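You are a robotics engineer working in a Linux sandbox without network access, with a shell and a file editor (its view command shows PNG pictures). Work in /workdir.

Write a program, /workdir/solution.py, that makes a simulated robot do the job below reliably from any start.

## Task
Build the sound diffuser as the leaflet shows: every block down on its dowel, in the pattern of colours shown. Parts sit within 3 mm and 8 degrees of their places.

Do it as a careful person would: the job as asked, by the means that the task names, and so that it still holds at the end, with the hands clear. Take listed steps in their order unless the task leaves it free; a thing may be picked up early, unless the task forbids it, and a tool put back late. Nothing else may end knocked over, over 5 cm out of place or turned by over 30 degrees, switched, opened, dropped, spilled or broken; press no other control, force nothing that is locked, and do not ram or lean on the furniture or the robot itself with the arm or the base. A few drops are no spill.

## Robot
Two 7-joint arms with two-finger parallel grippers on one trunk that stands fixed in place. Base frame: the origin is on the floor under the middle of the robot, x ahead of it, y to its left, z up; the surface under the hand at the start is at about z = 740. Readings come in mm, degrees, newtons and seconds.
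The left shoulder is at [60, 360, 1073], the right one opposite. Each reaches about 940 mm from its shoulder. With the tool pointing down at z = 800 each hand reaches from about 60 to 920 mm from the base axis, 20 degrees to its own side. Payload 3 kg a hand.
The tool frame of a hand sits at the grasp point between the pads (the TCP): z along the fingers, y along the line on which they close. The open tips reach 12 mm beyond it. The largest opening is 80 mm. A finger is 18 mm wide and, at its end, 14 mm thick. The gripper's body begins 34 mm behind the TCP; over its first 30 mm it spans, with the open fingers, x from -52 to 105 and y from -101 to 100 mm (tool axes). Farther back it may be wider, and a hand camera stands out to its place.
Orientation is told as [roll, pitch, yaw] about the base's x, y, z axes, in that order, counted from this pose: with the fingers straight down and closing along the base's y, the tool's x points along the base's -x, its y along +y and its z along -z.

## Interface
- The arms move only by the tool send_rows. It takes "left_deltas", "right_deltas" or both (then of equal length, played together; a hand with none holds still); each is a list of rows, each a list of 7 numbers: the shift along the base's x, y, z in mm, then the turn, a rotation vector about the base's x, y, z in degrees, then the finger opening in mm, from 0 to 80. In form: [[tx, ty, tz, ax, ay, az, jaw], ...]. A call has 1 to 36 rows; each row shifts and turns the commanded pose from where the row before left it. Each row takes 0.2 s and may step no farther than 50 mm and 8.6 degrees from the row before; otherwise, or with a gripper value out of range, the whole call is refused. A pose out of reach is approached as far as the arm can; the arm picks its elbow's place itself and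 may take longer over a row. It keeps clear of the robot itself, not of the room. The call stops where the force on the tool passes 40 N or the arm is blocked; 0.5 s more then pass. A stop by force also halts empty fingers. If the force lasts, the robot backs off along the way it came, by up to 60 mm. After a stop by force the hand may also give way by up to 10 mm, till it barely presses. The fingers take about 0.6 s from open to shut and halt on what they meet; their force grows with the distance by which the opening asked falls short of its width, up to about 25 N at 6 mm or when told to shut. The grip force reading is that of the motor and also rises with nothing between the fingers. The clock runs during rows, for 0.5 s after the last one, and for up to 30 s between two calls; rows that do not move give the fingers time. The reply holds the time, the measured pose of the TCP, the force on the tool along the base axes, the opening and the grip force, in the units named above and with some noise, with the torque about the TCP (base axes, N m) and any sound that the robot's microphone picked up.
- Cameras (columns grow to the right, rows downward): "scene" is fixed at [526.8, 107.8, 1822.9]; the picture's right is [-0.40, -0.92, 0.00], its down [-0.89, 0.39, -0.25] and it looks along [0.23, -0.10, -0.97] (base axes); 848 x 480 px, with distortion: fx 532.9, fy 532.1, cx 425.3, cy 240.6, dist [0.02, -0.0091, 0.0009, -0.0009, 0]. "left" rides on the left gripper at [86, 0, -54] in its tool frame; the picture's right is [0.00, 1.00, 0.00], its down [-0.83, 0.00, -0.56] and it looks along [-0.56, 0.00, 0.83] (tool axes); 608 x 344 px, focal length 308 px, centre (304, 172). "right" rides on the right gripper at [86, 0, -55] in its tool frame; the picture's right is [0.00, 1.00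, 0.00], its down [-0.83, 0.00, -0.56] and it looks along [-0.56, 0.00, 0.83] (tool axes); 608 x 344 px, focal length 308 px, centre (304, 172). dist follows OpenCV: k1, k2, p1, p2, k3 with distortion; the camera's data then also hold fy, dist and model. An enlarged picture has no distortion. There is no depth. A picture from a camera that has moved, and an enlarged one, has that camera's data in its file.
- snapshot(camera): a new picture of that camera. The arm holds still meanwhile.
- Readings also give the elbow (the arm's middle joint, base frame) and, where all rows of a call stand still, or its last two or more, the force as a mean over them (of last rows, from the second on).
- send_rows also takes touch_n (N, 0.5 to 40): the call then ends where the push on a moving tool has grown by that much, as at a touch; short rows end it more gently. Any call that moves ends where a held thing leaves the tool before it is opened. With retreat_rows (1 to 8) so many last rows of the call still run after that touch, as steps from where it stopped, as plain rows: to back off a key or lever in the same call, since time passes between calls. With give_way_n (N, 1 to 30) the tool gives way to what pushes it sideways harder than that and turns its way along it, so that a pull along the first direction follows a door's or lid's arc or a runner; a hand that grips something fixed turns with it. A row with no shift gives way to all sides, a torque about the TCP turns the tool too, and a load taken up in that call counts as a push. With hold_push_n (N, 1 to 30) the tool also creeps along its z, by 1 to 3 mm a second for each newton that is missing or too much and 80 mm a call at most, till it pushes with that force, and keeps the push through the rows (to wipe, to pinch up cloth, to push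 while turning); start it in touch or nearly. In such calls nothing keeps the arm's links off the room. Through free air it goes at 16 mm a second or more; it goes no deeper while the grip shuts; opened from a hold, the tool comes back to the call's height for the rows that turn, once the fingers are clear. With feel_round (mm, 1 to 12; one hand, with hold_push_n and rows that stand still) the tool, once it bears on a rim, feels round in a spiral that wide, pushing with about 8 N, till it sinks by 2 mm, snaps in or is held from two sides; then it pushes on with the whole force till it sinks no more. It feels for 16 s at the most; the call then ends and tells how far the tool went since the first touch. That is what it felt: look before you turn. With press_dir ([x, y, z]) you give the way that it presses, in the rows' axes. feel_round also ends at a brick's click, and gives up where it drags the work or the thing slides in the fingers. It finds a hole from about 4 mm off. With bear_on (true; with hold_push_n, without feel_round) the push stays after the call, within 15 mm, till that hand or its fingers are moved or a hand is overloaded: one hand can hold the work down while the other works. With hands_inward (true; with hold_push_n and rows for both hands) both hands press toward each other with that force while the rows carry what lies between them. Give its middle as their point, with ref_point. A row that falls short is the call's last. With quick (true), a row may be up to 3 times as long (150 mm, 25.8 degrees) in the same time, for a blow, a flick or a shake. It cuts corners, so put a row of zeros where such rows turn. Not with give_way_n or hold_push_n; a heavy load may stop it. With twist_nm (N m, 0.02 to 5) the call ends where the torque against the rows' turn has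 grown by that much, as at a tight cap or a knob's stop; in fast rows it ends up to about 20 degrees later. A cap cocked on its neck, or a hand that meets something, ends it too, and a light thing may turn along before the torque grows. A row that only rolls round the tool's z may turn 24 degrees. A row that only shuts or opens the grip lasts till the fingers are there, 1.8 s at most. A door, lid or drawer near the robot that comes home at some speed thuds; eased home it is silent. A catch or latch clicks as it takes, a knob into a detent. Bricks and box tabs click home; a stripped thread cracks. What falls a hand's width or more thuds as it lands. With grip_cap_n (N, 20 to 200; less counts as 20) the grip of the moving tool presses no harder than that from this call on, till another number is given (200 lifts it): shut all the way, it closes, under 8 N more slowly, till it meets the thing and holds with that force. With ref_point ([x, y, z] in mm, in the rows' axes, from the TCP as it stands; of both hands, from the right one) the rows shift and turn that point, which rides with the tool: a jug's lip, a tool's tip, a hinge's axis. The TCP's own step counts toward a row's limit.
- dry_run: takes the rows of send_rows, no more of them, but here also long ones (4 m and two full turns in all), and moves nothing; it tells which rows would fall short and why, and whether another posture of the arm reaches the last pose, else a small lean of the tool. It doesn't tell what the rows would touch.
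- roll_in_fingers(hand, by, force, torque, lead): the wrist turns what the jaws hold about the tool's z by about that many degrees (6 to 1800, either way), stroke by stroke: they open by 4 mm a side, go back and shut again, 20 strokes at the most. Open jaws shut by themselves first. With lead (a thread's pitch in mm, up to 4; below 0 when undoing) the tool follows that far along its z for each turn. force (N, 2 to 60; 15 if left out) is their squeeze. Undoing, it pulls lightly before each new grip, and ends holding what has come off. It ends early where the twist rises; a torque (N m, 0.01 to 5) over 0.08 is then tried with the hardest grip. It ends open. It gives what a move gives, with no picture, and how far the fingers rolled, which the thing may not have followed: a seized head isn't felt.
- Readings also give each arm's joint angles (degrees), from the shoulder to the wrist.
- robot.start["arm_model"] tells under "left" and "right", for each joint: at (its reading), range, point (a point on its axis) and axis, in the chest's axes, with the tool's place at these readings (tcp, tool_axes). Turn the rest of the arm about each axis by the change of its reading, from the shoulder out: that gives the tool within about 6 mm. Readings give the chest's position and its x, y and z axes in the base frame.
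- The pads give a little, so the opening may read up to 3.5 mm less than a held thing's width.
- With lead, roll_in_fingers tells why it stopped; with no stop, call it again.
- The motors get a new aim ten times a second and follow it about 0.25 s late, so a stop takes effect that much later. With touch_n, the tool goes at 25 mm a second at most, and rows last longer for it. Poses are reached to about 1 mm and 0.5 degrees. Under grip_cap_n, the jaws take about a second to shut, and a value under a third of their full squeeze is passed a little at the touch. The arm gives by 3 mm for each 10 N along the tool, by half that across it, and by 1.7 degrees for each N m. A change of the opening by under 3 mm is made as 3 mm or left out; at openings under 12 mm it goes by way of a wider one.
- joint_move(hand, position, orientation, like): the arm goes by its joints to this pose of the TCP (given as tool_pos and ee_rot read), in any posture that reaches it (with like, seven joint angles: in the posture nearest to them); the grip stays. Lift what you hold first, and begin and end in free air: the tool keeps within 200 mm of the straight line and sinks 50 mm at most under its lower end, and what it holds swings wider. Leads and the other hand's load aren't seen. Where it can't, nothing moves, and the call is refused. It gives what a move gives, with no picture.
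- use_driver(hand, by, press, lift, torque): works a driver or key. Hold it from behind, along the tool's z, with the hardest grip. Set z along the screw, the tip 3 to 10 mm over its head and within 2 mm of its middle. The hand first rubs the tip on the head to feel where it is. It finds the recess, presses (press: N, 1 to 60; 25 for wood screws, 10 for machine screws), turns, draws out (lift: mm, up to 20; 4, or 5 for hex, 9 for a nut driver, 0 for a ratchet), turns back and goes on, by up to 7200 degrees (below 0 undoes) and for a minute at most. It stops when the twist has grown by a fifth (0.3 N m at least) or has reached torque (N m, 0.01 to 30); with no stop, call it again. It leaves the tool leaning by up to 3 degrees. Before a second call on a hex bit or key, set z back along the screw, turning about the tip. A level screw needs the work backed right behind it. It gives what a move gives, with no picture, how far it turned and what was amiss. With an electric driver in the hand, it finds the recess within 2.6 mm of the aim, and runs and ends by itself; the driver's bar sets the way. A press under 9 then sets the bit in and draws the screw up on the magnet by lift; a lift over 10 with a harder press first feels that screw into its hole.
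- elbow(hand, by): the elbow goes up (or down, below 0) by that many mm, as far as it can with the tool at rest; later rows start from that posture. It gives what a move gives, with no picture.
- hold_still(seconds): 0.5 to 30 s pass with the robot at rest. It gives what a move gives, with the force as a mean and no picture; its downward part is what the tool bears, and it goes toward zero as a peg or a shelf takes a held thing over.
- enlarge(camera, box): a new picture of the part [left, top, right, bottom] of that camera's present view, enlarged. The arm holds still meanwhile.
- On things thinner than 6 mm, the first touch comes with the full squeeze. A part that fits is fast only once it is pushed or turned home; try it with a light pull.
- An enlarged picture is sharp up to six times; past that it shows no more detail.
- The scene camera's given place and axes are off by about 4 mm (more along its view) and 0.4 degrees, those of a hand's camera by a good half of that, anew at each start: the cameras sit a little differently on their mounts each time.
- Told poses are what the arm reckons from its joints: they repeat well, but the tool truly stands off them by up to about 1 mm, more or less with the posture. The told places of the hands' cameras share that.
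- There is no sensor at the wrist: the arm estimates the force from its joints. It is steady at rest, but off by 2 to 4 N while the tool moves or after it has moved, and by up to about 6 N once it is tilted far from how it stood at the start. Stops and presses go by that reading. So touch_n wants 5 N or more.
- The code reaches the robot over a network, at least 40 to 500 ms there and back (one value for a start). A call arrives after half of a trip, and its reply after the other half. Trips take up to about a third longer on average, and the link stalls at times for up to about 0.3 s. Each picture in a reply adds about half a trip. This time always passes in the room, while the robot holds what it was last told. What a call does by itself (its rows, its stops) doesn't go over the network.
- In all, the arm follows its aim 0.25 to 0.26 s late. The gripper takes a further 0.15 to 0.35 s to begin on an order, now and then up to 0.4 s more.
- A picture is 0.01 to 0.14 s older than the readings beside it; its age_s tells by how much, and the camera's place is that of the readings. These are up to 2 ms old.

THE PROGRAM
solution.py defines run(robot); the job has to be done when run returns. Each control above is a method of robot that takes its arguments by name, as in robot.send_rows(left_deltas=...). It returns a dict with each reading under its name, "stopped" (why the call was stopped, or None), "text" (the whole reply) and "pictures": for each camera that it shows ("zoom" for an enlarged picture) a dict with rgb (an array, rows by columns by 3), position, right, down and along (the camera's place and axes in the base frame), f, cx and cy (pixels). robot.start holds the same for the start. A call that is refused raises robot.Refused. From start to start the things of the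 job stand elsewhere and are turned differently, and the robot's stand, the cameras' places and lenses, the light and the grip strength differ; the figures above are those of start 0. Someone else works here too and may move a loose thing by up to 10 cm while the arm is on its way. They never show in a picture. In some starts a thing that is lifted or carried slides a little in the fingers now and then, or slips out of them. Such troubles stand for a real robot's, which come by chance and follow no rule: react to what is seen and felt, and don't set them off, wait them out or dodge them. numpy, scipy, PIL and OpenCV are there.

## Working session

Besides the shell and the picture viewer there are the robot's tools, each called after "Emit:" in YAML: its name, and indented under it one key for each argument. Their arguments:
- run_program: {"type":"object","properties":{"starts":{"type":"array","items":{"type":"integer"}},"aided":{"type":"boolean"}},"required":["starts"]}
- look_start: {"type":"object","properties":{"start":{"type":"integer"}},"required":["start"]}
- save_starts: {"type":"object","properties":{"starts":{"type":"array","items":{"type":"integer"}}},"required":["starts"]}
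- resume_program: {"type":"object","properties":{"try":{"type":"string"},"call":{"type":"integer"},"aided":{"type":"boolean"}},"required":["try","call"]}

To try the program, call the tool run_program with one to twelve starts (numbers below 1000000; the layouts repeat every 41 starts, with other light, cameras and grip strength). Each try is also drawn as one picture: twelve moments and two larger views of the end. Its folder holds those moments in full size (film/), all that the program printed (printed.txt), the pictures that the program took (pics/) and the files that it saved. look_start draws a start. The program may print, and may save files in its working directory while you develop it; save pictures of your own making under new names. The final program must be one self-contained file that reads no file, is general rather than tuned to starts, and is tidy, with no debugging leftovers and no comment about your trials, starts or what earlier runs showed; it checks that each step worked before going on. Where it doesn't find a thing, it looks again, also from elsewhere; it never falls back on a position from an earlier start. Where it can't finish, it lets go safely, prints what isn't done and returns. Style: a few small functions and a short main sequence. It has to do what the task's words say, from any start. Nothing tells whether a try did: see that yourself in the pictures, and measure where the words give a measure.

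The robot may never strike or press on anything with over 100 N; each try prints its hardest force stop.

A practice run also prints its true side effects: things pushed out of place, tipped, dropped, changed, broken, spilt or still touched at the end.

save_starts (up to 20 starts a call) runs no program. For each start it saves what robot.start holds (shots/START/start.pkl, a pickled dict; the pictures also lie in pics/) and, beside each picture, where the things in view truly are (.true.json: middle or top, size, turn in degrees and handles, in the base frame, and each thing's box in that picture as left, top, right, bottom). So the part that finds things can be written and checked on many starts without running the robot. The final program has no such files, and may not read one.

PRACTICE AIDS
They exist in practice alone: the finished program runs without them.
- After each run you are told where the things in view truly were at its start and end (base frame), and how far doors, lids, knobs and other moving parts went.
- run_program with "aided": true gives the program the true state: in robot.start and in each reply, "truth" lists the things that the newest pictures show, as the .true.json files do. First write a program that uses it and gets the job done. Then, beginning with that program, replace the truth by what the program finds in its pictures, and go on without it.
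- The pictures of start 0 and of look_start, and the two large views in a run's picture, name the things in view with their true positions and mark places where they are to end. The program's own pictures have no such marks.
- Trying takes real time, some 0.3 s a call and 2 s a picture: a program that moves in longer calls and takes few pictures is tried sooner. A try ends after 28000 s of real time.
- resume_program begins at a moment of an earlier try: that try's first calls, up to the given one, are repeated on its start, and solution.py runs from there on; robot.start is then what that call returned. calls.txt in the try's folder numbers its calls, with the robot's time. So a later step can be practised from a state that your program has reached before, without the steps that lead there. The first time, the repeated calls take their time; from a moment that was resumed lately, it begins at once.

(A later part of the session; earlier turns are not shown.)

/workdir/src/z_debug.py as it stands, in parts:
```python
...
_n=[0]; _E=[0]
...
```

```bash
cd /workdir && cat src/a_geometry.py src/b_pictures.py
```

```text
"""Builds the sound diffuser: reads the leaflet, then sets each block on its dowel.

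Everything is modelled as boxes in the base frame (mm, degrees). A hand's frame has its
origin at the TCP, z back up the fingers, y along their closing line and the camera at -x.
"""
import itertools
from dataclasses import dataclass, field, replace

import cv2
import numpy as np
from numpy.linalg import inv, norm
from scipy.spatial.transform import Rotation

TABLE, TRAY_FLOOR = 740., 748.
WIDTH = 40.
HEIGHT = {'cream': 30., 'orange': 55., 'blue': 80., 'brown': 105.}  # in the leaflet's order
ROWS, COLUMNS, PITCH = 3, 6, 41.2
FRAME_HALF, RIM = np.array([134., 72.2]), 10.
FLOOR_TOP, RIM_TOP, DOWEL_TOP = 15., 22.5, 31.  # above the table
CELLS = list(itertools.product(range(ROWS), range(COLUMNS)))  # row 0 is at the hanger

# Colours against the table's grey: means and spreads of log R/G, log G/B, log brightness.
PALETTE = {
    'table': ((0, -.02, -.1), (.05, .07, .45)),
    'rim': ((.02, -.03, -1.1), (.08, .1, .35)),
    'paper': ((.04, .06, .55), (.05, .05, .2)),
    'felt': ((-.27, .17, -.1), (.08, .08, .4)),
    'wall': ((.75, -.45, -1.), (.15, .15, .4)),
    'brass': ((.26, .9, .25), (.05, .17, .4)),
    'cream': ((.12, .29, .3), (.055, .07, .4)),
    'orange': ((.5, .78, .1), (.08, .2, .45)),
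    'blue': ((-.34, -.23, -.25), (.11, .07, .45)),
    'brown': ((.32, .28, -.65), (.1, .1, .35))}
UNSEEN = 255
MAP_STEP = 3.
MAP = np.stack(np.meshgrid(np.arange(270, 1050, MAP_STEP), np.arange(-690, 690, MAP_STEP),
                           indexing='ij'), -1)

STRETCH = 700.  # farthest that a wrist is taken from its shoulder
APPROACH, RELEASE, RIM_OPENING = 50., 45., 28.  # finger openings
# x, y towards the hand's own side, z, pitch, yaw
VIEWPOINTS = ((600, 300, 1150, 34, 0), (720, 300, 1080, 15, 0), (730, 300, 1130, 34, 180),
              (680, 80, 1150, 34, 180))


class Setback(Exception):
    """A step did not work out; the table has to be looked over again."""


def require(condition, trouble):
    if not condition:
        raise Setback(trouble)


# ---------------------------------------------------------------- geometry

def pose(position=(0, 0, 0), angles=(0, 0, 0)):
    matrix = np.eye(4)
    matrix[:3, :3] = Rotation.from_euler('xyz', angles, degrees=True).as_matrix()
    matrix[:3, 3] = position
    return matrix


def turned(yaw):
    return pose(angles=(0, 0, yaw))


def raised(at, height):
    return pose((0, 0, height)) @ at


def angles_of(at):
    return Rotation.from_matrix(at[..., :3, :3]).as_euler('xyz', degrees=True)


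def apply(at, points):
    return np.asarray(points, float) @ at[:3, :3].T + at[:3, 3]


def unit(vectors):
    return vectors / norm(vectors, axis=-1, keepdims=True)


@dataclass(eq=False)
class Box:
    kind: str
    at: np.ndarray
    half: np.ndarray
    radius: float = 0.

    @property
    def centre(self):
        return self.at[:3, 3]

    @property
    def corners(self):
        return apply(self.at, np.array(list(itertools.product((-1, 1), repeat=3))) * self.half)


def span(kind, corner, opposite, radius=0.):
    corner, opposite = np.array(corner, float), np.array(opposite, float)
    return Box(kind, pose((corner + opposite) / 2), abs(opposite - corner) / 2, radius)


def moved(boxes, motion):
    return [replace(box, at=motion @ box.at) for box in boxes]


def block_at(colour, at):
    return Box(colour, at, np.array([WIDTH, WIDTH, HEIGHT[colour]]) / 2, 1.)


def cell_pose(cell, height):
    row, column = cell
    return pose(((column - (COLUMNS - 1) / 2) * PITCH, ((ROWS - 1) / 2 - row) * PITCH, height))


def seat(cell, colour):
    return cell_pose(cell, FLOOR_TOP + HEIGHT[colour] / 2)


def frame_boxes(placed):
    """The frame, hanger at +y, with the blocks that are in it."""
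    a, b = FRAME_HALF
    boxes = [span('floor', (RIM - a, RIM - b, 8), (a - RIM, b - RIM, FLOOR_TOP))]
    for s in (-1, 1):
        boxes += [span('rim', (-a, s * (b - RIM), 3), (a, s * b, RIM_TOP), .3),
                  span('rim', (s * (a - RIM), -b, 3), (s * a, b, RIM_TOP), .3)]
    for cell in CELLS:
        boxes.append(block_at(placed[cell], seat(cell, placed[cell])) if cell in placed else
                     Box('dowel', cell_pose(cell, DOWEL_TOP - 10), np.array([4, 4, 10.]), 3.99))
    return boxes


def finger_boxes(opening, margin=0.):
    return [span('hand', (-10 - margin, s * (opening / 2 - margin), low - margin),
                 (10 + margin, s * (opening / 2 + thick + margin), high))
            for s in (-1, 1) for low, high, thick in ((-12, 5, 14), (5, 15, 20), (15, 34, 26))]


def hand_boxes(opening):
    return finger_boxes(opening) + [span('hand', (-22, -102, 33), (22, 102, 115)),
                                    span('hand', (28, -17, 43), (55, 17, 88)),
                                    span('hand', (-110, -16, 46), (-28, 16, 95)),
                                    span('hand', (-55, -55, 95), (55, 55, 300))]


def gaps(poses, parts, obstacles):
    """Clearance [pose, obstacle] of a body whose parts lie along its own axes."""
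    at = inv(poses)[:, None] @ np.array([box.at for box in obstacles])
    axes, half = at[..., :3, :3], np.array([box.half for box in obstacles])
    spread = np.einsum('nmij,mj->nmi', abs(axes), half)
    found = []
    for part in parts:
        offset = at[..., :3, 3] - part.centre
        theirs = abs(np.einsum('nmji,nmj->nmi', axes, offset)) - half - part.half @ abs(axes)
        found.append(np.maximum(abs(offset) - part.half - spread, theirs).max(2))
    return np.min(found, 0)


QUARTERS = np.array([turned(90 * k) for k in range(4)])
TABLE_TOP = span('table', (0, -1000, TABLE - 50), (1500, 1000, TABLE))


# ---------------------------------------------------------------- pictures

def camera_pose(picture):
    at = np.eye(4)
    at[:3] = np.array([picture[key] for key in ('right', 'down', 'along', 'position')]).T
    return at


def table_grey(rgb):
    pixels = cv2.GaussianBlur(rgb[:250].astype(np.float32), (0, 0), 1).reshape(-1, 3) + 3
    red, blue = -np.diff(np.log(pixels)).T
    plain = (abs(red) < .25) & (abs(blue) < .25) & (red - blue > -.2) & (pixels.max(1) > 45)
    return np.median(pixels[plain], 0)


def colour_costs(rgb, grey):
    log = np.log((rgb + 3) / grey)
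    tone = np.concatenate([-np.diff(log), log.max(-1, keepdims=True)], -1)
    return {name: (((tone - mean) / spread) ** 2).sum(-1) + 2 * np.log(spread).sum()
            for name, (mean, spread) in PALETTE.items()}


class View:
    """A hand camera's picture, with its geometry and a colour name for each pixel."""

    def __init__(self, picture, camera, hand, opening, grey):
        self.hand, self.eye, self.focal, self.grey = hand, camera[:3, 3], picture['f'], grey
        lens = [[self.focal, 0, picture['cx'] - .5], [0, self.focal, picture['cy'] - .5], [0, 0, 1]]
        self.matrix = lens @ inv(camera)[:3]
        self.fingers = moved(finger_boxes(opening, 2), hand)
        self.rgb = cv2.GaussianBlur(picture['rgb'].astype(np.float32), (0, 0), .7)
        log = np.log(self.rgb + 25)
        self.contrast = 2 * log - log.mean(2, keepdims=True)
        costs = colour_costs(cv2.GaussianBlur(self.rgb, (0, 0), .7), grey)
        self.labels = np.argmin(list(costs.values()), 0).astype(np.uint8)
        for box in self.fingers:
            cv2.fillConvexPoly(self.labels, self.silhouette(box), UNSEEN)

    def project(self, points):
        image = points @ self.matrix[:, :3].T + self.matrix[:, 3]
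        return image[..., :2] / np.maximum(image[..., 2:], 1)

    def rays(self, pixels):
        return unit(np.insert(pixels, 2, 1, -1) @ inv(self.matrix[:, :3]).T)

    def silhouette(self, box):
        return cv2.convexHull(self.project(box.corners).round().astype(np.int32))

    def shows(self, kinds):
        return np.isin(self.labels, [list(PALETTE).index(kind) for kind in kinds])

    def shows_at(self, points, kinds):
        pixels = self.project(points)
        columns, rows = pixels[self.inside(pixels)].round().astype(int).T
        return np.isin(self.labels[rows, columns], [list(PALETTE).index(kind) for kind in kinds])

    def inside(self, pixels):
        return ((pixels > 4) & (pixels < np.array(self.labels.shape[::-1]) - 5)).all(-1)


def ray_depths(eye, points, boxes):
    """How far from the eye the ray to each point enters each box."""
    at, half = np.array([box.at for box in boxes]), np.array([box.half for box in boxes])
    start = np.einsum('mji,mj->mi', at[:, :3, :3], eye - at[:, :3, 3])
    way = np.einsum('mji,nj->nmi', at[:, :3, :3], unit(points - eye)) + 1e-9
    a, b = (-half - start) / way, (half - start) / way
    near, far = np.minimum(a, b).max(2), np.maximum(a, b).min(2)
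    return np.where((near < far) & (near > 0), near, np.inf)


def outline(box, view):
    """Points and outward normals along the silhouette of a box with rounded edges."""
    eye, core = apply(inv(box.at), view.eye), box.half - box.radius
    step = 4 * norm(eye) / view.focal
    points, normals = [np.zeros((0, 3))], [np.zeros((0, 3))]
    for k, s, t in itertools.product(range(3), (-1, 1), (-1, 1)):
        i, j = (k + 1) % 3, (k + 2) % 3
        if (s * eye[i] > core[i]) != (t * eye[j] > core[j]):
            normal, edge = np.zeros(3), np.zeros((int(2 * core[k] / step), 3))
            normal[[i, j]] = eye[j] - t * core[j], s * core[i] - eye[i]
            normal = unit(normal) * np.sign(s * normal[i] + t * normal[j])
            edge[:, [i, j]] = s * core[i], t * core[j]
            edge[:, k] = (np.arange(len(edge)) - (len(edge) - 1) / 2) * step
            points.append(edge + normal * box.radius)
            normals.append(np.tile(normal, (len(edge), 1)))
    return apply(box.at, np.vstack(points)), np.vstack(normals) @ box.at[:3, :3].T


def visible_outline(view, parts, others):
    """The outline points of the parts that stand out against something else."""
    outlines = [outline(box, view) for box in parts]
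    owner = np.repeat(np.arange(len(parts)), [len(points) for points, _ in outlines])
    points, normals = map(np.vstack, zip(*outlines))
    boxes = parts + others + view.fingers
    kinds = np.array([box.kind for box in boxes])
    depth = norm(points - view.eye, axis=1)
    aside = normals * (2.5 * depth / view.focal)[:, None]
    inner, outer = (ray_depths(view.eye, points + s * aside, boxes) for s in (-1, 1))
    outer[np.arange(len(points)), owner] = np.inf
    distinct = (kinds[outer.argmin(1)] != kinds[owner]) | np.isinf(outer.min(1))
    keep = (inner.argmin(1) == owner) & (outer.min(1) > depth - 4) & distinct
    keep &= view.inside(view.project(points))
    return points[keep], normals[keep]


def edge_profiles(view, points, normals, reach):
    """Direction across the outline at each point, and the contrast there by half pixels."""
    pixels = view.project(points)
    along = unit(view.project(points + .1 * np.cross(normals, unit(points - view.eye))) - pixels)
    across = along[:, ::-1] * (1, -1)
    line = pixels[:, None] + np.arange(-reach - 1, reach + 1.1, .5)[:, None] * across[:, None]
    colours = sum(cv2.remap(view.contrast, (line + t * along[:, None]).astype(np.float32), None,
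                            cv2.INTER_LINEAR, borderMode=cv2.BORDER_REPLICATE) for t in (-2, 0, 2))
    return across, norm(colours[:, 4:] - colours[:, :-4], axis=2) / 3


def coarse_step(slopes, profiles, reach):
    """Random search for the step that brings the most outline points on to edges."""
    random, step, free = np.random.default_rng(0), np.zeros(6), abs(slopes).max(0) > 1e-3
    for spread in (1.3, .6, .3, .12):
        soft = cv2.GaussianBlur(profiles / (profiles + .15), (0, 0), max(1.5, spread * reach / 5),
                                sigmaY=.01)
        tries = np.vstack([step, step + random.normal(size=(2000, 6)) * spread * free])
        index = np.clip(np.rint(2 * (slopes @ tries.T + reach)).astype(int), 0, 4 * reach)
        scores = np.take_along_axis(soft, index, 1).mean(0) - .002 * (tries ** 2).sum(1)
        step = tries[scores.argmax()]
    return step


def fine_step(slopes, profiles, reach, so_far):
    """Robust least squares on the strongest edges; also the share of points that lie on one."""
    index = np.clip(profiles.argmax(1), 1, profiles.shape[1] - 2)
    a, b, c = (profiles[np.arange(len(index)), index + k] for k in (-1, 0, 1))
    offset = (index + np.clip((a - c) / (2 * (a - 2 * b + c) - 1e-9), -.5, .5)) / 2 - reach
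    strength, step = b * (b >= np.maximum(a, c)), np.zeros(6)
    for scale in (reach / 2, reach / 3, .5, .5):
        weight = 4 * strength ** 2 / (strength ** 2 + .01)
        weighted = slopes.T * weight / (1 + ((offset - slopes @ step) / scale) ** 2) ** 2
        step = np.linalg.solve(weighted @ slopes + np.eye(6), weighted @ offset - so_far)
    return step, np.mean((strength > .05) & (abs(offset - slopes @ step) < 1))


def fit(views, parts, at, doubt, others=(), reach=10):
    """Pose of a body, guessed as `at` give or take `doubt`, and how well its edges match."""
    change, support = np.zeros(6), 0.

    def posed(units):
        return at @ pose(*(units * doubt).reshape(2, 3))

    for stage, search in enumerate((reach, 4, 2, 2)):
        now, slopes, profiles = posed(change), [], []
        nudges = [posed(change + .01 * axis) @ inv(now) for axis in np.eye(6)]
        for view in views:
            points, normals = visible_outline(view, moved(parts, now), list(others))
            if len(points):
                across, profile = edge_profiles(view, points, normals, search)
                shifts = [view.project(apply(n, points)) - view.project(points) for n in nudges]
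                slopes.append(100 * (shifts * across).sum(2).T)
                profiles.append(profile)
        if sum(map(len, slopes)) < 12:
            return at, 0.
        if stage == 0:
            step = coarse_step(np.vstack(slopes), np.vstack(profiles), search)
        else:
            step, support = fine_step(np.vstack(slopes), np.vstack(profiles), search, change)
        change = change + step
    return posed(change), support


def true_mount(picture, mount):
    """The camera's place on the hand, corrected by where it sees the open fingers' pads."""
    view = View(picture, mount, np.eye(4), 80, table_grey(picture['rgb']))
    view.fingers = [span('pad', (-12, -40, -17), (18, 40, 8))]
    pads = [span('pad', (-6.3, s * 30, -12), (13.5, s * 51.3, 2.6), .1) for s in (-1, 1)]
    error, support = fit([view], pads, np.eye(4), (2, 2, 2, 0, 0, 0), reach=24)
    return inv(error) @ mount if support > .4 else mount
```

```bash
cd /workdir && cat src/c_finding.py src/d_leaflet.py src/e_arm.py
```

```text
# ---------------------------------------------------------------- finding things

def overhead(views, z, kinds, ignore=()):
    """Map of how far the views agree that the plane at height z shows one of these colours."""
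    plane = np.array([[0, MAP_STEP, MAP[0, 0, 0]], [MAP_STEP, 0, MAP[0, 0, 1]], [0, 0, z], [0, 0, 1]])
    total = np.zeros((*MAP.shape[:2], 2), np.float32)
    for view in views:
        seen = (view.labels != UNSEEN) & ~view.shows(ignore)
        layers = cv2.warpPerspective(np.dstack([view.shows(kinds), seen]).astype(np.float32),
                                     view.matrix @ plane, MAP.shape[1::-1], flags=cv2.WARP_INVERSE_MAP)
        slant = ((MAP - view.eye[:2]) ** 2).sum(2) / (view.eye[2] - z) ** 2
        total += layers / (1 + slant[..., None]) ** 2
    return total[..., 0] / (total[..., 1] + .01)


def matches(inner, outer, half, yaws, least):
    """Places and yaws, best first, of a rectangle filled in one map and bordered in another."""
    size = int((norm(half) + 10) / MAP_STEP)
    grid = (np.indices((2 * size + 1,) * 2).transpose(1, 2, 0) - size) * MAP_STEP
    scores = []
    for yaw in yaws:
        beyond = (abs(grid @ turned(yaw)[:2, :2]) - half).max(2)
        masks = beyond < -2, (beyond > 2) & (beyond < 8)
        scores.append(sum(cv2.filter2D(layer, -1, (mask / mask.sum()).astype(np.float32))
                          for layer, mask in zip((inner, outer), masks)))
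    best, turn = np.max(scores, 0), np.argmax(scores, 0)
    while best.max() > least:
        index = np.unravel_index(best.argmax(), best.shape)
        yield MAP[index], yaws[turn[index]]
        best[norm(MAP - MAP[index], axis=2) < 30] = -1


def share(views, box, kinds, others=()):
    """How much of what is visible of a box has one of these colours."""
    points = apply(box.at, np.random.default_rng(0).uniform(-.85, .85, (150, 3)) * box.half)
    hits = []
    for view in views:
        free = ray_depths(view.eye, points, [box, *others, *view.fingers]).argmin(1) == 0
        hits += list(view.shows_at(points[free], kinds))
    return np.mean(hits) if hits else 0.


def stands_out(views, block, others):
    """How much of a block's outline has another colour just outside it."""
    hits = []
    for view in views:
        points, normals = visible_outline(view, [block], others)
        aside = normals * (3.5 * norm(block.centre - view.eye) / view.focal)
        hits += list(~view.shows_at(points + aside, [block.kind]))
    return np.mean(hits) if hits else 0.


def find_trays(views):
    felt = (overhead(views, TRAY_FLOOR, ['felt'], HEIGHT) > .5).astype(np.uint8)
    felt = cv2.morphologyEx(felt, cv2.MORPH_OPEN, np.ones((5, 5)))
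    felt = cv2.morphologyEx(felt, cv2.MORPH_CLOSE, np.ones((15, 15)))
    trays = []
    for contour in cv2.findContours(felt, cv2.RETR_EXTERNAL, cv2.CHAIN_APPROX_NONE)[0]:
        centre, size, yaw = cv2.minAreaRect(np.float32(MAP[contour[:, 0, 1], contour[:, 0, 0]]))
        if min(size) > 120:
            half = np.append(np.array(size) / 2 + 10, TRAY_FLOOR - TABLE)
            trays.append(Box('tray', pose((*centre, TABLE), (0, 0, yaw)), half))
    return trays


def find_ground(views):
    """Map of where a block can stand: bare table or felt all round."""
    bare = overhead(views, TABLE + 4, ['table', 'paper', 'felt']) > .7
    return cv2.erode(bare.astype(np.uint8), cv2.getStructuringElement(cv2.MORPH_ELLIPSE, (25, 25)),
                     borderValue=0) > 0


def level(point, trays):
    """Height of the surface at a point of the table."""
    inside = any((abs(apply(inv(t.at), (*point[:2], TABLE))) < t.half).all() for t in trays)
    return TRAY_FLOOR if inside else TABLE


def find_frame(views, placed):
    wood = overhead(views, TABLE + FLOOR_TOP + 4, HEIGHT)
    border = overhead(views, TABLE + FLOOR_TOP + 4, ['rim']) - wood
    hanger = span('hanger', (-12, FRAME_HALF[1] + 4, 3), (12, FRAME_HALF[1] + 20, 5))
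    found, parts = [], frame_boxes(placed)
    for place, yaw in itertools.islice(matches(wood, border, FRAME_HALF - RIM, range(0, 180, 3), .3), 3):
        for flip in (0, 180):
            at, support = fit(views, parts, pose((*place, TABLE), (0, 0, yaw + flip)), (4, 4, 0, 0, 0, 2))
            brass = share(views, moved([hanger], at)[0], ['brass', 'orange'], moved(parts, at))
            if support > .55 and (brass > .25 or placed):
                found.append((support + brass / 2, at))
    require(found, 'the frame is not in sight')
    return max(found, key=lambda entry: entry[0])[1]


def block_guesses(views, colour, trays, lying):
    length = HEIGHT[colour]
    top, half = (WIDTH, np.array([length, WIDTH]) / 2) if lying else (length, np.full(2, WIDTH / 2))
    taller = [other for other in HEIGHT if other != colour and HEIGHT[other] > top]
    solid = np.minimum(overhead(views, TABLE + 4 + top, [colour], taller),
                       overhead(views, TRAY_FLOOR + 4, HEIGHT))
    for place, yaw in matches(solid, -solid, half, range(0, 180 if lying else 90, 9), .35):
        yield block_at(colour, pose((*place, level(place, trays) + top / 2), (0, 90 * lying, yaw)))


def refit(views, block, doubt, others=(), reach=10):
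    """The block laid on its edges in the views; doubt is along the base's axes."""
    spot = pose(block.centre)
    at, support = fit(views, moved([block], inv(spot)), spot, doubt, others, reach)
    return moved([block], at @ inv(spot))[0], support


def rate_guess(views, guess, others):
    """The block that best explains a guess, and how sure that is."""
    starts = moved([guess], np.eye(4)) + moved([guess], pose(guess.centre) @ turned(45) @ pose(-guess.centre))
    block, support = max((refit(views, start, (3, 3, 0, 0, 0, 10), others, 6) for start in starts),
                         key=lambda result: result[1])
    return support * share(views, block, [block.kind], others) * stands_out(views, block, others), block


def apart(block, others):
    return gaps(block.at[None], moved([block], inv(block.at)), others).min()


def find_blocks(views, wanted, trays, fixed):
    """The loose blocks, tall ones first as they hide the others."""
    blocks = []
    for colour in reversed(HEIGHT):
        if not wanted[colour]:
            continue
        guesses = [g for g in block_guesses(views, colour, trays, False) if apart(g, fixed + blocks) > -8]
        rated = [rate_guess(views, guess, fixed + blocks +
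                            [g for g in guesses if norm(g.centre - guess.centre) > 45]) for guess in guesses]
        found = []
        for sureness, block in sorted(rated, key=lambda entry: -entry[0]):
            if sureness > .35 and len(found) < wanted[colour] and apart(block, fixed + blocks + found) > -4:
                found.append(block)
        blocks += found
    return blocks


def quadrilaterals(view):
    """Dark four-sided outlines on a bright ground, corners clockwise from a long side."""
    light = view.rgb.mean(2)
    dark = (light < .55 * cv2.dilate(light, np.ones((41, 41)))).astype(np.uint8)
    for contour in cv2.findContours(dark, cv2.RETR_LIST, cv2.CHAIN_APPROX_NONE)[0]:
        if cv2.contourArea(contour) > 700:
            filled = cv2.drawContours(np.zeros_like(dark), [contour], 0, 1, cv2.FILLED)
            size = int(cv2.contourArea(contour) ** .5 / 4) | 1
            core = cv2.findNonZero(cv2.morphologyEx(filled, cv2.MORPH_OPEN, np.ones((size, size))))
            if core is not None and len(core) > 700:
                corners = np.float32(cv2.approxPolyN(cv2.convexHull(core), 4)).reshape(-1, 2)
                if len(corners) == 4:
                    sides = norm(corners - np.roll(corners, -1, 0), axis=1)
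                    yield from (np.roll(corners, -k - sides.argmax(), 0) for k in (0, 2))


def read_panel(view, corners):
    """Colours of a drawing of the frame from above, and how poorly it fits being one."""
    outer = np.float32([(-1, 1), (1, 1), (1, -1), (-1, -1)] * FRAME_HALF)
    to_picture = cv2.getPerspectiveTransform(outer, corners)

    def sample(points):
        pixels = cv2.perspectiveTransform(np.float32(points), to_picture)
        return cv2.remap(view.rgb, pixels, None, cv2.INTER_LINEAR, borderMode=cv2.BORDER_REPLICATE)

    spots = np.array(list(itertools.product((-1, 0, 1), repeat=2)))
    paper = np.median(sample([[(x, FRAME_HALF[1] + 14) for x in (-100, -60, 60, 100)]])[0], 0)
    hanger = np.median(sample([6 * spots + (0, FRAME_HALF[1] + 10)])[0], 0)
    cells = sample([8 * spots + cell_pose(cell, 0)[:2, 3] for cell in CELLS])
    costs = colour_costs(cells, paper * (.5, .52, .55))
    costs = np.array([costs[colour].mean(1) for colour in HEIGHT])
    pattern = {cell: list(HEIGHT)[index] for cell, index in zip(CELLS, costs.argmin(0))}
    marked = hanger[2] / paper[2] < .7 * hanger[0] / paper[0] and len(set(pattern.values())) > 2
    return costs.min(0).max() if marked else np.inf, pattern, corners, paper


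def find_panel(view):
    return min((read_panel(view, corners) for corners in quadrilaterals(view)),
               key=lambda reading: reading[0], default=(np.inf, None, None, None))


def leaflet_box(view, corners, paper):
    """The leaflet as an obstacle, from where its sheet stands on the table."""
    def on_table(pixels):
        rays = view.rays(pixels)
        return view.eye + rays * (TABLE - view.eye[2]) / np.minimum(rays[:, 2:], -.05)

    sheet = (abs(np.log((view.rgb + 3) / paper)) < .2).all(2).astype(np.uint8)
    patches = cv2.connectedComponents(cv2.morphologyEx(sheet, cv2.MORPH_CLOSE, np.ones((5, 5))))[1]
    around = cv2.polylines(np.zeros_like(sheet), [np.int32(corners)], True, 1, 11) & sheet
    rows, columns = np.nonzero(patches == np.bincount(patches[around > 0]).argmax())
    ground = on_table(np.c_[columns, rows].astype(float))
    facing = max(map(turned, range(-20, 21)),
                 key=lambda turn: np.sum(ground @ turn[:3, 0] < (ground @ turn[:3, 0]).min() + 10))
    ground = apply(inv(facing), ground)
    foot = np.percentile(ground[:, 0], .2)
    sides = ground[ground[:, 0] < foot + 25, 1]
    lean = facing @ pose((foot, 0, TABLE), (0, 12, 0))
    return moved([span('leaflet', (0, sides.min(), 0), (150, sides.max(), 340))], lean)[0]


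# ---------------------------------------------------------------- the arms

class Arm:
    """One arm with its gripper and camera; `aim` follows the commanded pose."""

    def __init__(self, robot, side):
        self.robot, self.side, self.sign = robot, side, 1 if side == 'left' else -1
        self.shoulder = np.array([60, 360 * self.sign, 1073.])
        self.reading = robot.start
        self.aim, self.jaw = self.at, 80.
        self.told_mount = self.mount = self.grey = None

    @property
    def at(self):
        return pose(self.reading[self.side + '_tool_pos'], self.reading[self.side + '_ee_rot'])

    @property
    def opening(self):
        return self.reading[self.side + '_opening']

    def wrist(self, poses):
        """The last joint's angle from the middle of its range, and the yaw at that middle."""
        x, y = np.moveaxis(poses[..., :2, 3] - self.shoulder[:2], -1, 0)
        middle = np.degrees(np.arctan2(y, x)) - 45 * self.sign
        yaw = np.degrees(np.arctan2(-poses[..., 0, 1], poses[..., 1, 1]))
        return (yaw - middle + 180) % 360 - 180, middle

    def stretch(self, poses):
        """Distance of the wrist from the shoulder."""
        up = poses[..., :3, 2]
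        offset = poses[..., :3, 3] + 207 * up - self.shoulder
        return np.hypot((offset * up).sum(-1), norm(np.cross(offset, up), axis=-1) - 88)

    def reaches(self, poses):
        lean = np.degrees(np.arccos(poses[..., 2, 2].clip(-1, 1)))
        stretch = np.maximum(self.stretch(poses), self.stretch(raised(poses, 150)))
        return (stretch < STRETCH) & (lean < 65) & (abs(self.wrist(poses)[0]) < 148 - .8 * lean)

    def rows(self, target, step):
        ends = [np.r_[at[:3, 3], angles_of(at)[:2], sum(self.wrist(at))] for at in (self.aim, target)]
        shift, turn = norm((ends[1] - ends[0]).reshape(2, 3), axis=1)
        for state in np.linspace(*ends, 1 + int(np.ceil(max(shift / step, turn / 8))))[1:]:
            last, self.aim = self.aim, pose(state[:3], state[3:])
            turn = Rotation.from_matrix((self.aim @ inv(last))[:3, :3]).as_rotvec(degrees=True)
            yield [*(self.aim - last)[:3, 3].tolist(), *turn.tolist(), self.jaw]

    def move(self, *targets, step=45, **options):
        """Moves through the targets; gives the reason if it was stopped."""
        rows = [row for target in targets for row in self.rows(target, step)] + [[0.] * 6 + [self.jaw]]
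        for first in range(0, len(rows), 36):
            self.reading = self.robot.send_rows(**{self.side + '_deltas': rows[first:first + 36]}, **options)
            if self.reading['stopped']:
                self.aim = self.at
                return self.reading['stopped']
        return None

    def go(self, *targets, **options):
        stop = self.move(*targets, **options)
        require(not stop, f'the {self.side} arm {stop}')
        require(norm((self.at - self.aim)[:3, 3]) < 6, f'the {self.side} arm fell short')

    def set_jaw(self, opening):
        self.jaw = float(opening)
        self.move()

    def calibrate(self):
        self.reading = self.robot.hold_still(seconds=.5)
        picture = self.robot.snapshot(camera=self.side)['pictures'][self.side]
        self.told_mount = inv(self.at) @ camera_pose(picture)
        self.mount, self.grey = true_mount(picture, self.told_mount), table_grey(picture['rgb'])

    def look(self, box=None):
        picture = (self.robot.enlarge(camera=self.side, box=box)['pictures']['zoom'] if box else
                   self.robot.snapshot(camera=self.side)['pictures'][self.side])
        hand = camera_pose(picture) @ inv(self.told_mount)
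        return View(picture, hand @ self.mount, hand, self.opening, self.grey)
```

```bash
cd /workdir && cat src/f_planning.py src/g_actions.py src/z_debug.py dev/build.sh
```

```text
# ---------------------------------------------------------------- planning

@dataclass
class Table:
    """What is known of the things on the table."""
    pattern: dict = None
    leaflet: Box = None
    frame: np.ndarray = None
    middle: float = 0.
    ground: np.ndarray = None
    trays: list = field(default_factory=list)
    blocks: list = field(default_factory=list)
    placed: dict = field(default_factory=dict)

    def empty_cells(self, colour=None):
        return [cell for cell in CELLS if cell not in self.placed and colour in (None, self.pattern[cell])]

    def loose(self, without=None):
        return [block for block in self.blocks if block is not without]

    def surroundings(self, without=None):
        return [TABLE_TOP, self.leaflet] + self.trays + self.loose(without)

    def obstacles(self, without=None):
        return self.surroundings(without) + moved(frame_boxes(self.placed), self.frame)


@dataclass
class Plan:
    """How an arm takes a block to its target; grip is the hand's pose on the block."""
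    score: float
    arm: Arm
    block: Box
    start: np.ndarray
    grip: np.ndarray
    target: np.ndarray
    cell: tuple
    in_the_way: Box


def grips(colour):
    """Poses of the hand on a block, and how awkward each is."""
    half = HEIGHT[colour] / 2
    choices = list(itertools.product((0, -12, 12, -24, 24, -36, 36), (0, -6, 6, -11, 11), (0, 3, 6)))
    return (np.array([pose((shift, 0, half - min(9, 2 * half - 24) + rise), (0, tilt, 0))
                      for tilt, shift, rise in choices]),
            np.array([abs(tilt) / 6 + abs(shift) / 4 + rise / 2.5 for tilt, shift, rise in choices]))


def room(table, arms, poses, opening, block):
    """Clearance [arm, pose] of the hand, far below zero out of reach, and what limits it."""
    flat = poses.reshape(-1, 4, 4)
    near = [box for box in table.obstacles(block)
            if norm(box.centre - flat[0, :3, 3]) < 170 + norm(box.half)]
    gap = gaps(flat, hand_boxes(opening), near).reshape(*poses.shape[:-2], -1)
    usable = [arm.reaches(poses) & (arm.sign * (poses[..., 1, 3] - table.middle) > -240) for arm in arms]
    return np.where(usable, gap.min(-1), -1000), np.array(near)[gap.argmin(-1)]


def strain(arms, poses):
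    return np.array([(arm.wrist(poses)[0] / 150) ** 2 + (arm.stretch(poses) / STRETCH) ** 20 for arm in arms])


def plans(table, arms, blocks, targets):
    """The best way for each block, all of one colour, to each (cell, pose) of the targets."""
    choices, awkward = grips(blocks[0].kind)

    def rate(at, opening, least, plenty, block):
        poses = (at @ QUARTERS)[:, None] @ choices
        gap, limit = room(table, arms, poses, opening, block)
        score = np.minimum(gap, plenty) - strain(arms, poses) - (gap < least) * (50 - 3 * gap)
        return score, np.where(gap < least, limit, None)

    ends = [rate(at, RELEASE - 1, 1, 5, blocks[0] if len(blocks) == 1 else None) for _, at in targets]
    for block in blocks:
        take, at_start = rate(block.at, APPROACH, 3, 9, block)
        for (cell, at), (put, at_end) in zip(targets, ends):
            own_side = np.array([arm.sign * at[1, 3] / 300 for arm in arms])
            scores = take[:, :, None] + put[:, None] - awkward + own_side[:, None, None, None]
            a, i, j, g = np.unravel_index(scores.argmax(), scores.shape)
            yield Plan(scores.max(), arms[a], block, block.at @ QUARTERS[i], choices[g], at @ QUARTERS[j],
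                       cell, at_start[a, i, g] or at_end[a, j, g])


def free_spots(table, block, keep_clear=()):
    """Roomy places to stand a block, near the middle where both arms reach."""
    points = MAP[::7, ::7][table.ground[::7, ::7]]
    poses = np.array([pose((*point, level(point, table.trays) + block.half[2])) for point in points])
    body = moved([block_at(block.kind, np.eye(4))], np.eye(4))
    gap = gaps(poses, body, [table.leaflet, frame_body(table.frame), *table.loose(block), *keep_clear]).min(1)
    score = np.minimum(gap, 90) - norm(points - (450, 0), axis=1) / 8
    score[(gap < 35) | (norm(points - block.centre[:2], axis=1) < 50)] = -np.inf
    spots = []
    while len(spots) < 8 and np.isfinite(score.max()):
        spots.append((None, poses[score.argmax()]))
        score[norm(points - points[score.argmax()], axis=1) < 100] = -np.inf
    require(spots, 'there is no room to stand a block')
    return spots


def best_plan(table, arms, blocks, targets, keep_clear=(), depth=0):
    """A move to one of the targets or, failing that, one that makes way for it."""
    plan = max(plans(table, arms, blocks, targets), key=lambda plan: plan.score)
    if plan.in_the_way is None:
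        return plan
    require(depth < 3, f'a {plan.block.kind} block cannot be gripped')
    block = plan.in_the_way if plan.in_the_way in table.blocks and plan.score > -1000 else plan.block
    return best_plan(table, arms, [block], free_spots(table, block, keep_clear), keep_clear, depth + 1)


def next_plan(table, arms):
    colour = next(colour for colour in HEIGHT if table.empty_cells(colour))
    blocks = [block for block in table.blocks if block.kind == colour]
    require(blocks, f'no {colour} block is in sight')
    seats = [(cell, table.frame @ seat(cell, colour)) for cell in table.empty_cells(colour)]
    return best_plan(table, arms, blocks, seats)


def frame_body(at):
    return Box('frame', raised(at, 18), np.append(FRAME_HALF, 15))


def along(at, shift):
    return np.array([pose(part * shift) @ at for part in np.linspace(0, 1, 16)])


def plan_pull(table, arms):
    """The shift that best brings the empty cells into reach, and the blocks in its way."""
    seats = np.array([table.frame @ cell_pose(cell, 120) for cell in table.empty_cells()])
    things = table.surroundings()[1:]
    fixed = np.array([thing not in table.blocks for thing in things])
    near_edge = max(MAP[table.ground.mean(1) > .2, 0, 0].min() - 25, 330)
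    options = []
    for shift in map(np.array, itertools.product(range(0, -330, -15), range(-60, 61, 12), [0])):
        gap = gaps(along(table.frame, shift), [frame_body(np.eye(4))], things)
        pinched = gap.min(0) < np.minimum(gap[0] - .5, np.where(fixed, 8, 15))
        if not shift.any() or not (pinched[fixed].any() or
                                   (frame_body(table.frame).corners + shift)[:, 0].min() < near_edge):
            far = np.array([arm.stretch(pose(shift) @ seats) > STRETCH - 15 for arm in arms])
            cost = .3 * far.sum() + 3 * far.all(0).sum() + 2 * pinched.sum() + norm(shift) / 100 + shift.any()
            options.append((cost, shift, list(itertools.compress(things, pinched))))
    return min(options, key=lambda option: option[0])[1:]


def rim_grips():
    """Poses of the hand astride the rim, between two dowels."""
    (a, b), z = FRAME_HALF - RIM / 2, FLOOR_TOP + 13.5
    spots = [(k * PITCH, s * b, 0) for k in range(-2, 3) for s in (-1, 1)]
    spots += [(s * a, k * PITCH / 2, 90) for k in (-1, 1) for s in (-1, 1)]
    return [pose((x, y, z), (0, 0, yaw + flip)) for x, y, yaw in spots for flip in (0, 180)]


def plan_rim_grip(table, arms, shift):
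    """The arm and grip that pull the frame most nearly through its middle, if any is free."""
    options = []
    for arm, grip in itertools.product(arms, rim_grips()):
        path = along(table.frame @ grip, shift)
        inside = [box for box in frame_boxes(table.placed) if box.kind in HEIGHT] + [TABLE_TOP]
        gap = min(gaps(path, hand_boxes(RIM_OPENING), table.surroundings()).min(),
                  gaps(grip[None], hand_boxes(RIM_OPENING), inside).min())
        if gap > 4 and arm.reaches(path).all():
            lever = norm(np.cross((path[0] - table.frame)[:3, 3] * (1, 1, 0), unit(shift)))
            options.append((lever / 15 - min(gap, 10) / 3 + strain([arm], path).max(), arm, grip))
    return min(options, key=lambda option: option[0], default=(0, None, None))[1:]


# ---------------------------------------------------------------- doing

def at_height(at, z):
    return raised(at, z - at[2, 3])


def travel(arm, table, target, held=()):
    """Up, across over everything, to above the target; turns are made away from the leaflet."""
    body = hand_boxes(80) + list(held)
    hang = max(-(box.corners @ at[2, :3]).min() for box in body for at in (arm.aim, target))
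    height = max(TABLE + FLOOR_TOP + max(HEIGHT.values()) + 25 + hang, target[2, 3])
    limit = min(720, table.leaflet.corners[:, 0].min() - 130) if table.leaflet else 720
    ends = [at_height(arm.aim, max(height, arm.aim[2, 3])), at_height(target, height)]
    back = [pose((min(0, limit - at[0, 3]), 0, 0)) @ at for at in ends]
    arm.go(ends[0], *back, ends[1])


def park(arm, table):
    rest = pose((600, table.middle + 400 * arm.sign, 1050))
    if norm(arm.aim - rest) > .1:
        travel(arm, table, rest)


def make_way(arms, table, working):
    for arm in arms:
        if arm is not working:
            park(arm, table)


def holds_block(arm):
    return arm.jaw == 0 and abs(arm.opening - WIDTH) < 4


def pick(table, plan):
    """Takes the block, looking at it from on high and again from just above it."""
    arm, block = plan.arm, replace(plan.block, at=plan.start)
    arm.jaw = APPROACH
    travel(arm, table, block.at @ plan.grip)
    for lift in (40, 0):
        view, others = arm.look(), table.obstacles(plan.block)[1:]
        seen, support = refit([view], block, (2.5, 2.5, 0, 0, 0, 5), others, 16)
        require(support > .5 and norm(seen.centre - block.centre) < 8 and
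                share([view], seen, HEIGHT, others) > .6, f'a {block.kind} block is not where it was')
        block = seen
        grasp = block.at @ plan.grip
        arm.go(at_height(grasp, arm.aim[2, 3]), raised(grasp, lift), touch_n=9)
    arm.set_jaw(0)
    require(holds_block(arm), f'the fingers missed a {block.kind} block')
    table.blocks.remove(plan.block)
    return moved([block], inv(arm.at))[0]


def check_hold(arm, view, held):
    """The held block in the hand's frame, as the picture shows it."""
    require(holds_block(arm), f'a {held.kind} block slipped out')
    at, support = fit([view], [held], view.hand, (2, .6, 2, .5, 2, .5), reach=20)
    require(support > .4, f'the {held.kind} block is not seen in the fingers')
    return moved([held], inv(view.hand) @ at)[0]


def check_frame(table, view, others, doubt):
    at, support = fit([view], frame_boxes(table.placed), table.frame, doubt, others, 16)
    require(support > .55 and norm((at - table.frame)[:3, 3]) < 12, 'the frame is not where it was')
    table.frame = at_height(at, TABLE)
    return at


def lower(arm, target):
    """Eases the held block down on to the target; gives how far short of it it stopped."""
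    arm.move(raised(target, -2.5), step=2.5, touch_n=9)
    require(holds_block(arm), 'a block slipped out')
    return arm.at[2, 3] - target[2, 3]


def release(arm):
    arm.set_jaw(RELEASE)
    require(arm.opening > WIDTH + 2, 'the fingers did not open')
    arm.go(raised(arm.aim, 35), step=18)


def insert(table, plan, held):
    """Lines the block up over its dowel, by pictures that show both, and lowers it home."""
    arm, place = plan.arm, inv(table.frame) @ plan.target
    around = [HEIGHT[colour] for cell, colour in table.placed.items()
              if norm(np.subtract(cell, plan.cell)) < 2]
    entry = max(around + [DOWEL_TOP - FLOOR_TOP]) + 6
    travel(arm, table, plan.target @ inv(held.at), [held])
    for _ in range(8):
        view = arm.look()
        held = check_hold(arm, view, held)
        frame = check_frame(table, view, table.loose() + moved([held], view.hand), (2, 2, 1.5, .15, .15, 1))
        home = at_height(table.frame, frame[2, 3]) @ place @ inv(held.at)
        error = raised(home, entry) @ inv(view.hand)
        off = norm(apply(error, view.hand[:3, 3]) - view.hand[:3, 3])
        if off > 4:
            arm.go(at_height(home, arm.aim[2, 3]), raised(home, entry), step=25)
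            continue
        arm.go(error @ arm.aim)
        if lower(arm, raised(arm.aim, -entry)) < 2:
            release(arm)
            table.placed[plan.cell] = held.kind
            return
        arm.go(at_height(arm.aim, home[2, 3] + entry), step=10)
    raise Setback(f'a {held.kind} block would not go down on its dowel')


def stand(table, arm, held, target):
    """Stands the held block on a free place."""
    travel(arm, table, target @ inv(held.at), [held])
    held = check_hold(arm, arm.look(), held)
    home = target @ inv(held.at)
    arm.go(at_height(home, arm.aim[2, 3]), raised(home, 12), touch_n=9)
    require(lower(arm, home) < 4, 'a block could not be stood down')
    release(arm)
    table.blocks.append(replace(held, at=target))


def carry_out(table, arms, plan):
    make_way(arms, table, plan.arm)
    held = pick(table, plan)
    try:
        if plan.cell is None:
            stand(table, plan.arm, held, plan.target)
        else:
            insert(table, plan, held)
    except Setback:
        if holds_block(plan.arm):
            stand(table, plan.arm, held, plan.start)
        raise


def pull_frame(table, arms):
    """Draws the frame nearer by its rim where cells are out of reach, clearing its way first."""
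    shift, in_the_way = plan_pull(table, arms)
    if not shift.any():
        return
    lane = [frame_body(at) for at in along(table.frame, shift)]
    while any(block in table.blocks for block in in_the_way):
        block = next(block for block in in_the_way if block in table.blocks)
        carry_out(table, arms, best_plan(table, arms, [block], free_spots(table, block, lane), lane))
    arm, grip = plan_rim_grip(table, arms, shift)
    if arm is None:
        return
    make_way(arms, table, arm)
    arm.jaw = RIM_OPENING
    travel(arm, table, table.frame @ grip)
    for lift in (40, 0):
        check_frame(table, arm.look(), table.loose(), (3, 3, 0, 0, 0, 1))
        arm.go(at_height(table.frame @ grip, arm.aim[2, 3]), raised(table.frame @ grip, lift), touch_n=9)
    arm.set_jaw(0)
    require(abs(arm.opening - RIM) < 4, 'the fingers missed the rim')
    arm.go(pose(shift) @ arm.aim, step=8, touch_n=20)
    arm.set_jaw(RIM_OPENING)
    table.frame = pose(shift) @ table.frame
    travel(arm, table, arm.aim)
    check_frame(table, arm.look(), table.loose(), (3, 3, 0, 0, 0, 2))


def look_over(arms, table, attempt):
    """Pictures of the whole table, from somewhat different places at each attempt."""
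    aside = pose((-20 * (attempt % 3), 0, 25 * (attempt % 2)))
    views = []
    for arm in arms:
        make_way(arms, table, arm)
        arm.jaw = 80.
        for x, y, z, pitch, yaw in VIEWPOINTS:
            viewpoint = aside @ pose((x, table.middle + y * arm.sign, z), (0, pitch, yaw))
            travel(arm, table, viewpoint)
            if arm.mount is None:
                arm.calibrate()
            views.append(arm.look())
    return views


def read_leaflet(arms, table):
    """Reads the pattern twice, the second time enlarged."""
    arm = arms[1]
    make_way(arms, table, arm)
    for x, y in ((600, 0), (540, -80), (640, 80), (640, -150)):
        travel(arm, table, pose((x, table.middle + y, 1100), (0, -22, 0)))
        view = arm.look()
        misfit, pattern, corners, paper = find_panel(view)
        if misfit < 0:
            box = np.r_[corners.min(0) - 30, corners.max(0) + 30].clip(0, view.labels.shape[::-1] * 2)
            if find_panel(arm.look(box.astype(int).tolist()))[1] == pattern:
                table.pattern, table.leaflet = pattern, leaflet_box(view, corners, paper)
                return
    raise Setback('the leaflet could not be read')


def survey(arms, table, attempt):
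    views = look_over(arms, table, attempt)
    table.trays = find_trays(views)
    if len(table.trays) == 2:
        table.middle = np.mean([tray.centre[1] for tray in table.trays])
    if table.pattern is None:
        read_leaflet(arms, table)
    table.frame = find_frame(views, table.placed)
    table.ground = find_ground(views)
    wanted = {colour: len(table.empty_cells(colour)) for colour in HEIGHT}
    table.blocks = find_blocks(views, wanted, table.trays, [table.leaflet, frame_body(table.frame)])
    require(len(table.blocks) == sum(wanted.values()), 'not every block was found')


def back_off(arm, table):
    """Opens a hand that is still shut and takes it straight up."""
    if arm.jaw == 0:
        arm.set_jaw(min(80., arm.opening + 8))
    arm.move(at_height(arm.aim, max(arm.aim[2, 3], 950)), step=20)


def run(robot):
    arms, table = [Arm(robot, 'left'), Arm(robot, 'right')], Table()
    for attempt in range(4):
        try:
            survey(arms, table, attempt)
            if not table.empty_cells():
                break
            pull_frame(table, arms)
            while table.empty_cells():
                carry_out(table, arms, next_plan(table, arms))
        except Setback as trouble:
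            print(f'Setback: {trouble}.')
            for arm in arms:
                back_off(arm, table)
    make_way(arms, table, None)


# ======== debug wrapper
import pickle
np.set_printoptions(precision=2, suppress=True, linewidth=220)
def six(m): return np.r_[m[:3,3], angles_of(m)]
_n=[0]; _E=[0]
_fit=fit
LOG=[False]
def fit(views, parts, at, doubt, others=(), reach=10):
    r=_fit(views, parts, at, doubt, others, reach)
    if len(views)==1: print('   fit',_n[0],parts[0].kind,six(inv(at)@r[0]),'%.2f'%r[1]); pickle.dump((views[0].matrix,views[0].hand,views[0].fingers and [(b.kind,b.at,b.half,b.radius) for b in views[0].fingers],[(b.kind,b.at,b.half,b.radius) for b in parts],at,doubt,[(b.kind,b.at,b.half,b.radius) for b in others],reach,views[0].grey),open('fit_%03d_%s.pkl'%(_n[0],parts[0].kind),'wb'))
    return r
_move=Arm.move
def move(self,*t,**k):
    r=_move(self,*t,**k); d=self.reading; s=self.side
    if s=='left': _E[0]=max(_E[0],d['left_elbow'][1])
    extra=[l for l in d['text'].split('\n') if l and not l.startswith(('left_','right_','chest','time','left joints','right joints'))]
    if r or k.get('touch_n') or extra or norm((self.at-self.aim)[:3,3])>1.5:
        print('  mv',_n[0],s[0],'t%.0f'%d['time'],six(self.at).round(1),'err',(six(self.at)-six(self.aim)).round(1),'F',d[s+'_wrist_force'],'w',d[s+'_opening'],r or '',extra or '')
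    return r
Arm.move=move
_carry=carry_out
def carry_out(table,arms,p):
    print('PLAN',_n[0],p.arm.side,p.block.kind,p.block.centre.round(),'->',p.cell,p.target[:3,3].round(),'grip',six(p.grip)[[0,2,4]],'score %.1f'%p.score,'elbow',_E[0])
    _carry(table,arms,p)
_pp=plan_pull
def plan_pull(t,a):
    r=_pp(t,a); print('PULL',six(t.frame),r[0],[b.centre.round() for b in r[1]]); return r
_rg=rate_guess
def rate_guess(*a):
    r=_rg(*a)
    if r[0]>.25: print('%s %.2f'%(r[1].kind[:2],r[0]),r[1].centre[:2].round().astype(int),end='; ')
    return r
class Counter:
    def __init__(s,r): s.r=r; s.start=r.start
    def __getattr__(s,k):
        def f(**kw):
            _n[0]+=1; return getattr(s.r,k)(**kw)
        return f
_run=run
def run(robot):
    _run(Counter(robot)); print('max left elbow y',_E[0])
#!/bin/bash
cd /workdir
if [ "$1" = dbg ]; then cat src/[a-z]_*.py > solution.py; else cat src/[a-y]_*.py > solution.py; fi
python3 -c "import ast;ast.parse(open('solution.py').read())" && wc -l solution.py
```

```bash
cd /workdir && python3 - <<'E'
s=open('src/z_debug.py').read()
s=s.replace("import pickle\n","import pickle, builtins\n_log=open('log.txt','w')\ndef dprint(*a,**k): builtins.print(*a,**k,file=_log,flush=True)\ndef print(*a,**k): builtins.print(*a,**k); dprint('##',_n[0],*a,**k)\n",1)
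head,tail=s.split("np.set_printoptions",1)
tail=tail.replace(" print("," dprint(").replace(";dprint",";dprint")
tail=tail.replace("dprint('max left elbow","print('max left elbow")
open('src/z_debug.py','w').write(head+"np.set_printoptions"+tail)
E
dev/build.sh dbg; grep -n "print(" src/z_debug.py | cut -c1-120
```

```text
1058 solution.py
6:def dprint(*a,**k): builtins.print(*a,**k,file=_log,flush=True)
7:def print(*a,**k): builtins.print(*a,**k); dprint('##',_n[0],*a,**k)
15:    if len(views)==1: dprint('   fit',_n[0],parts[0].kind,six(inv(at)@r[0]),'%.2f'%r[1]); pickle.dump((views[0].matri
23:        dprint('  mv',_n[0],s[0],'t%.0f'%d['time'],six(self.at).round(1),'err',(six(self.at)-six(self.aim)).round(1),
28:    dprint('PLAN',_n[0],p.arm.side,p.block.kind,p.block.centre.round(),'->',p.cell,p.target[:3,3].round(),'grip',six(
32:    r=_pp(t,a); dprint('PULL',six(t.frame),r[0],[b.centre.round() for b in r[1]]); return r
36:    if r[0]>.25: dprint('%s %.2f'%(r[1].kind[:2],r[0]),r[1].centre[:2].round().astype(int),end='; ')
46:    _run(Counter(robot)); print('max left elbow y',_E[0])
```

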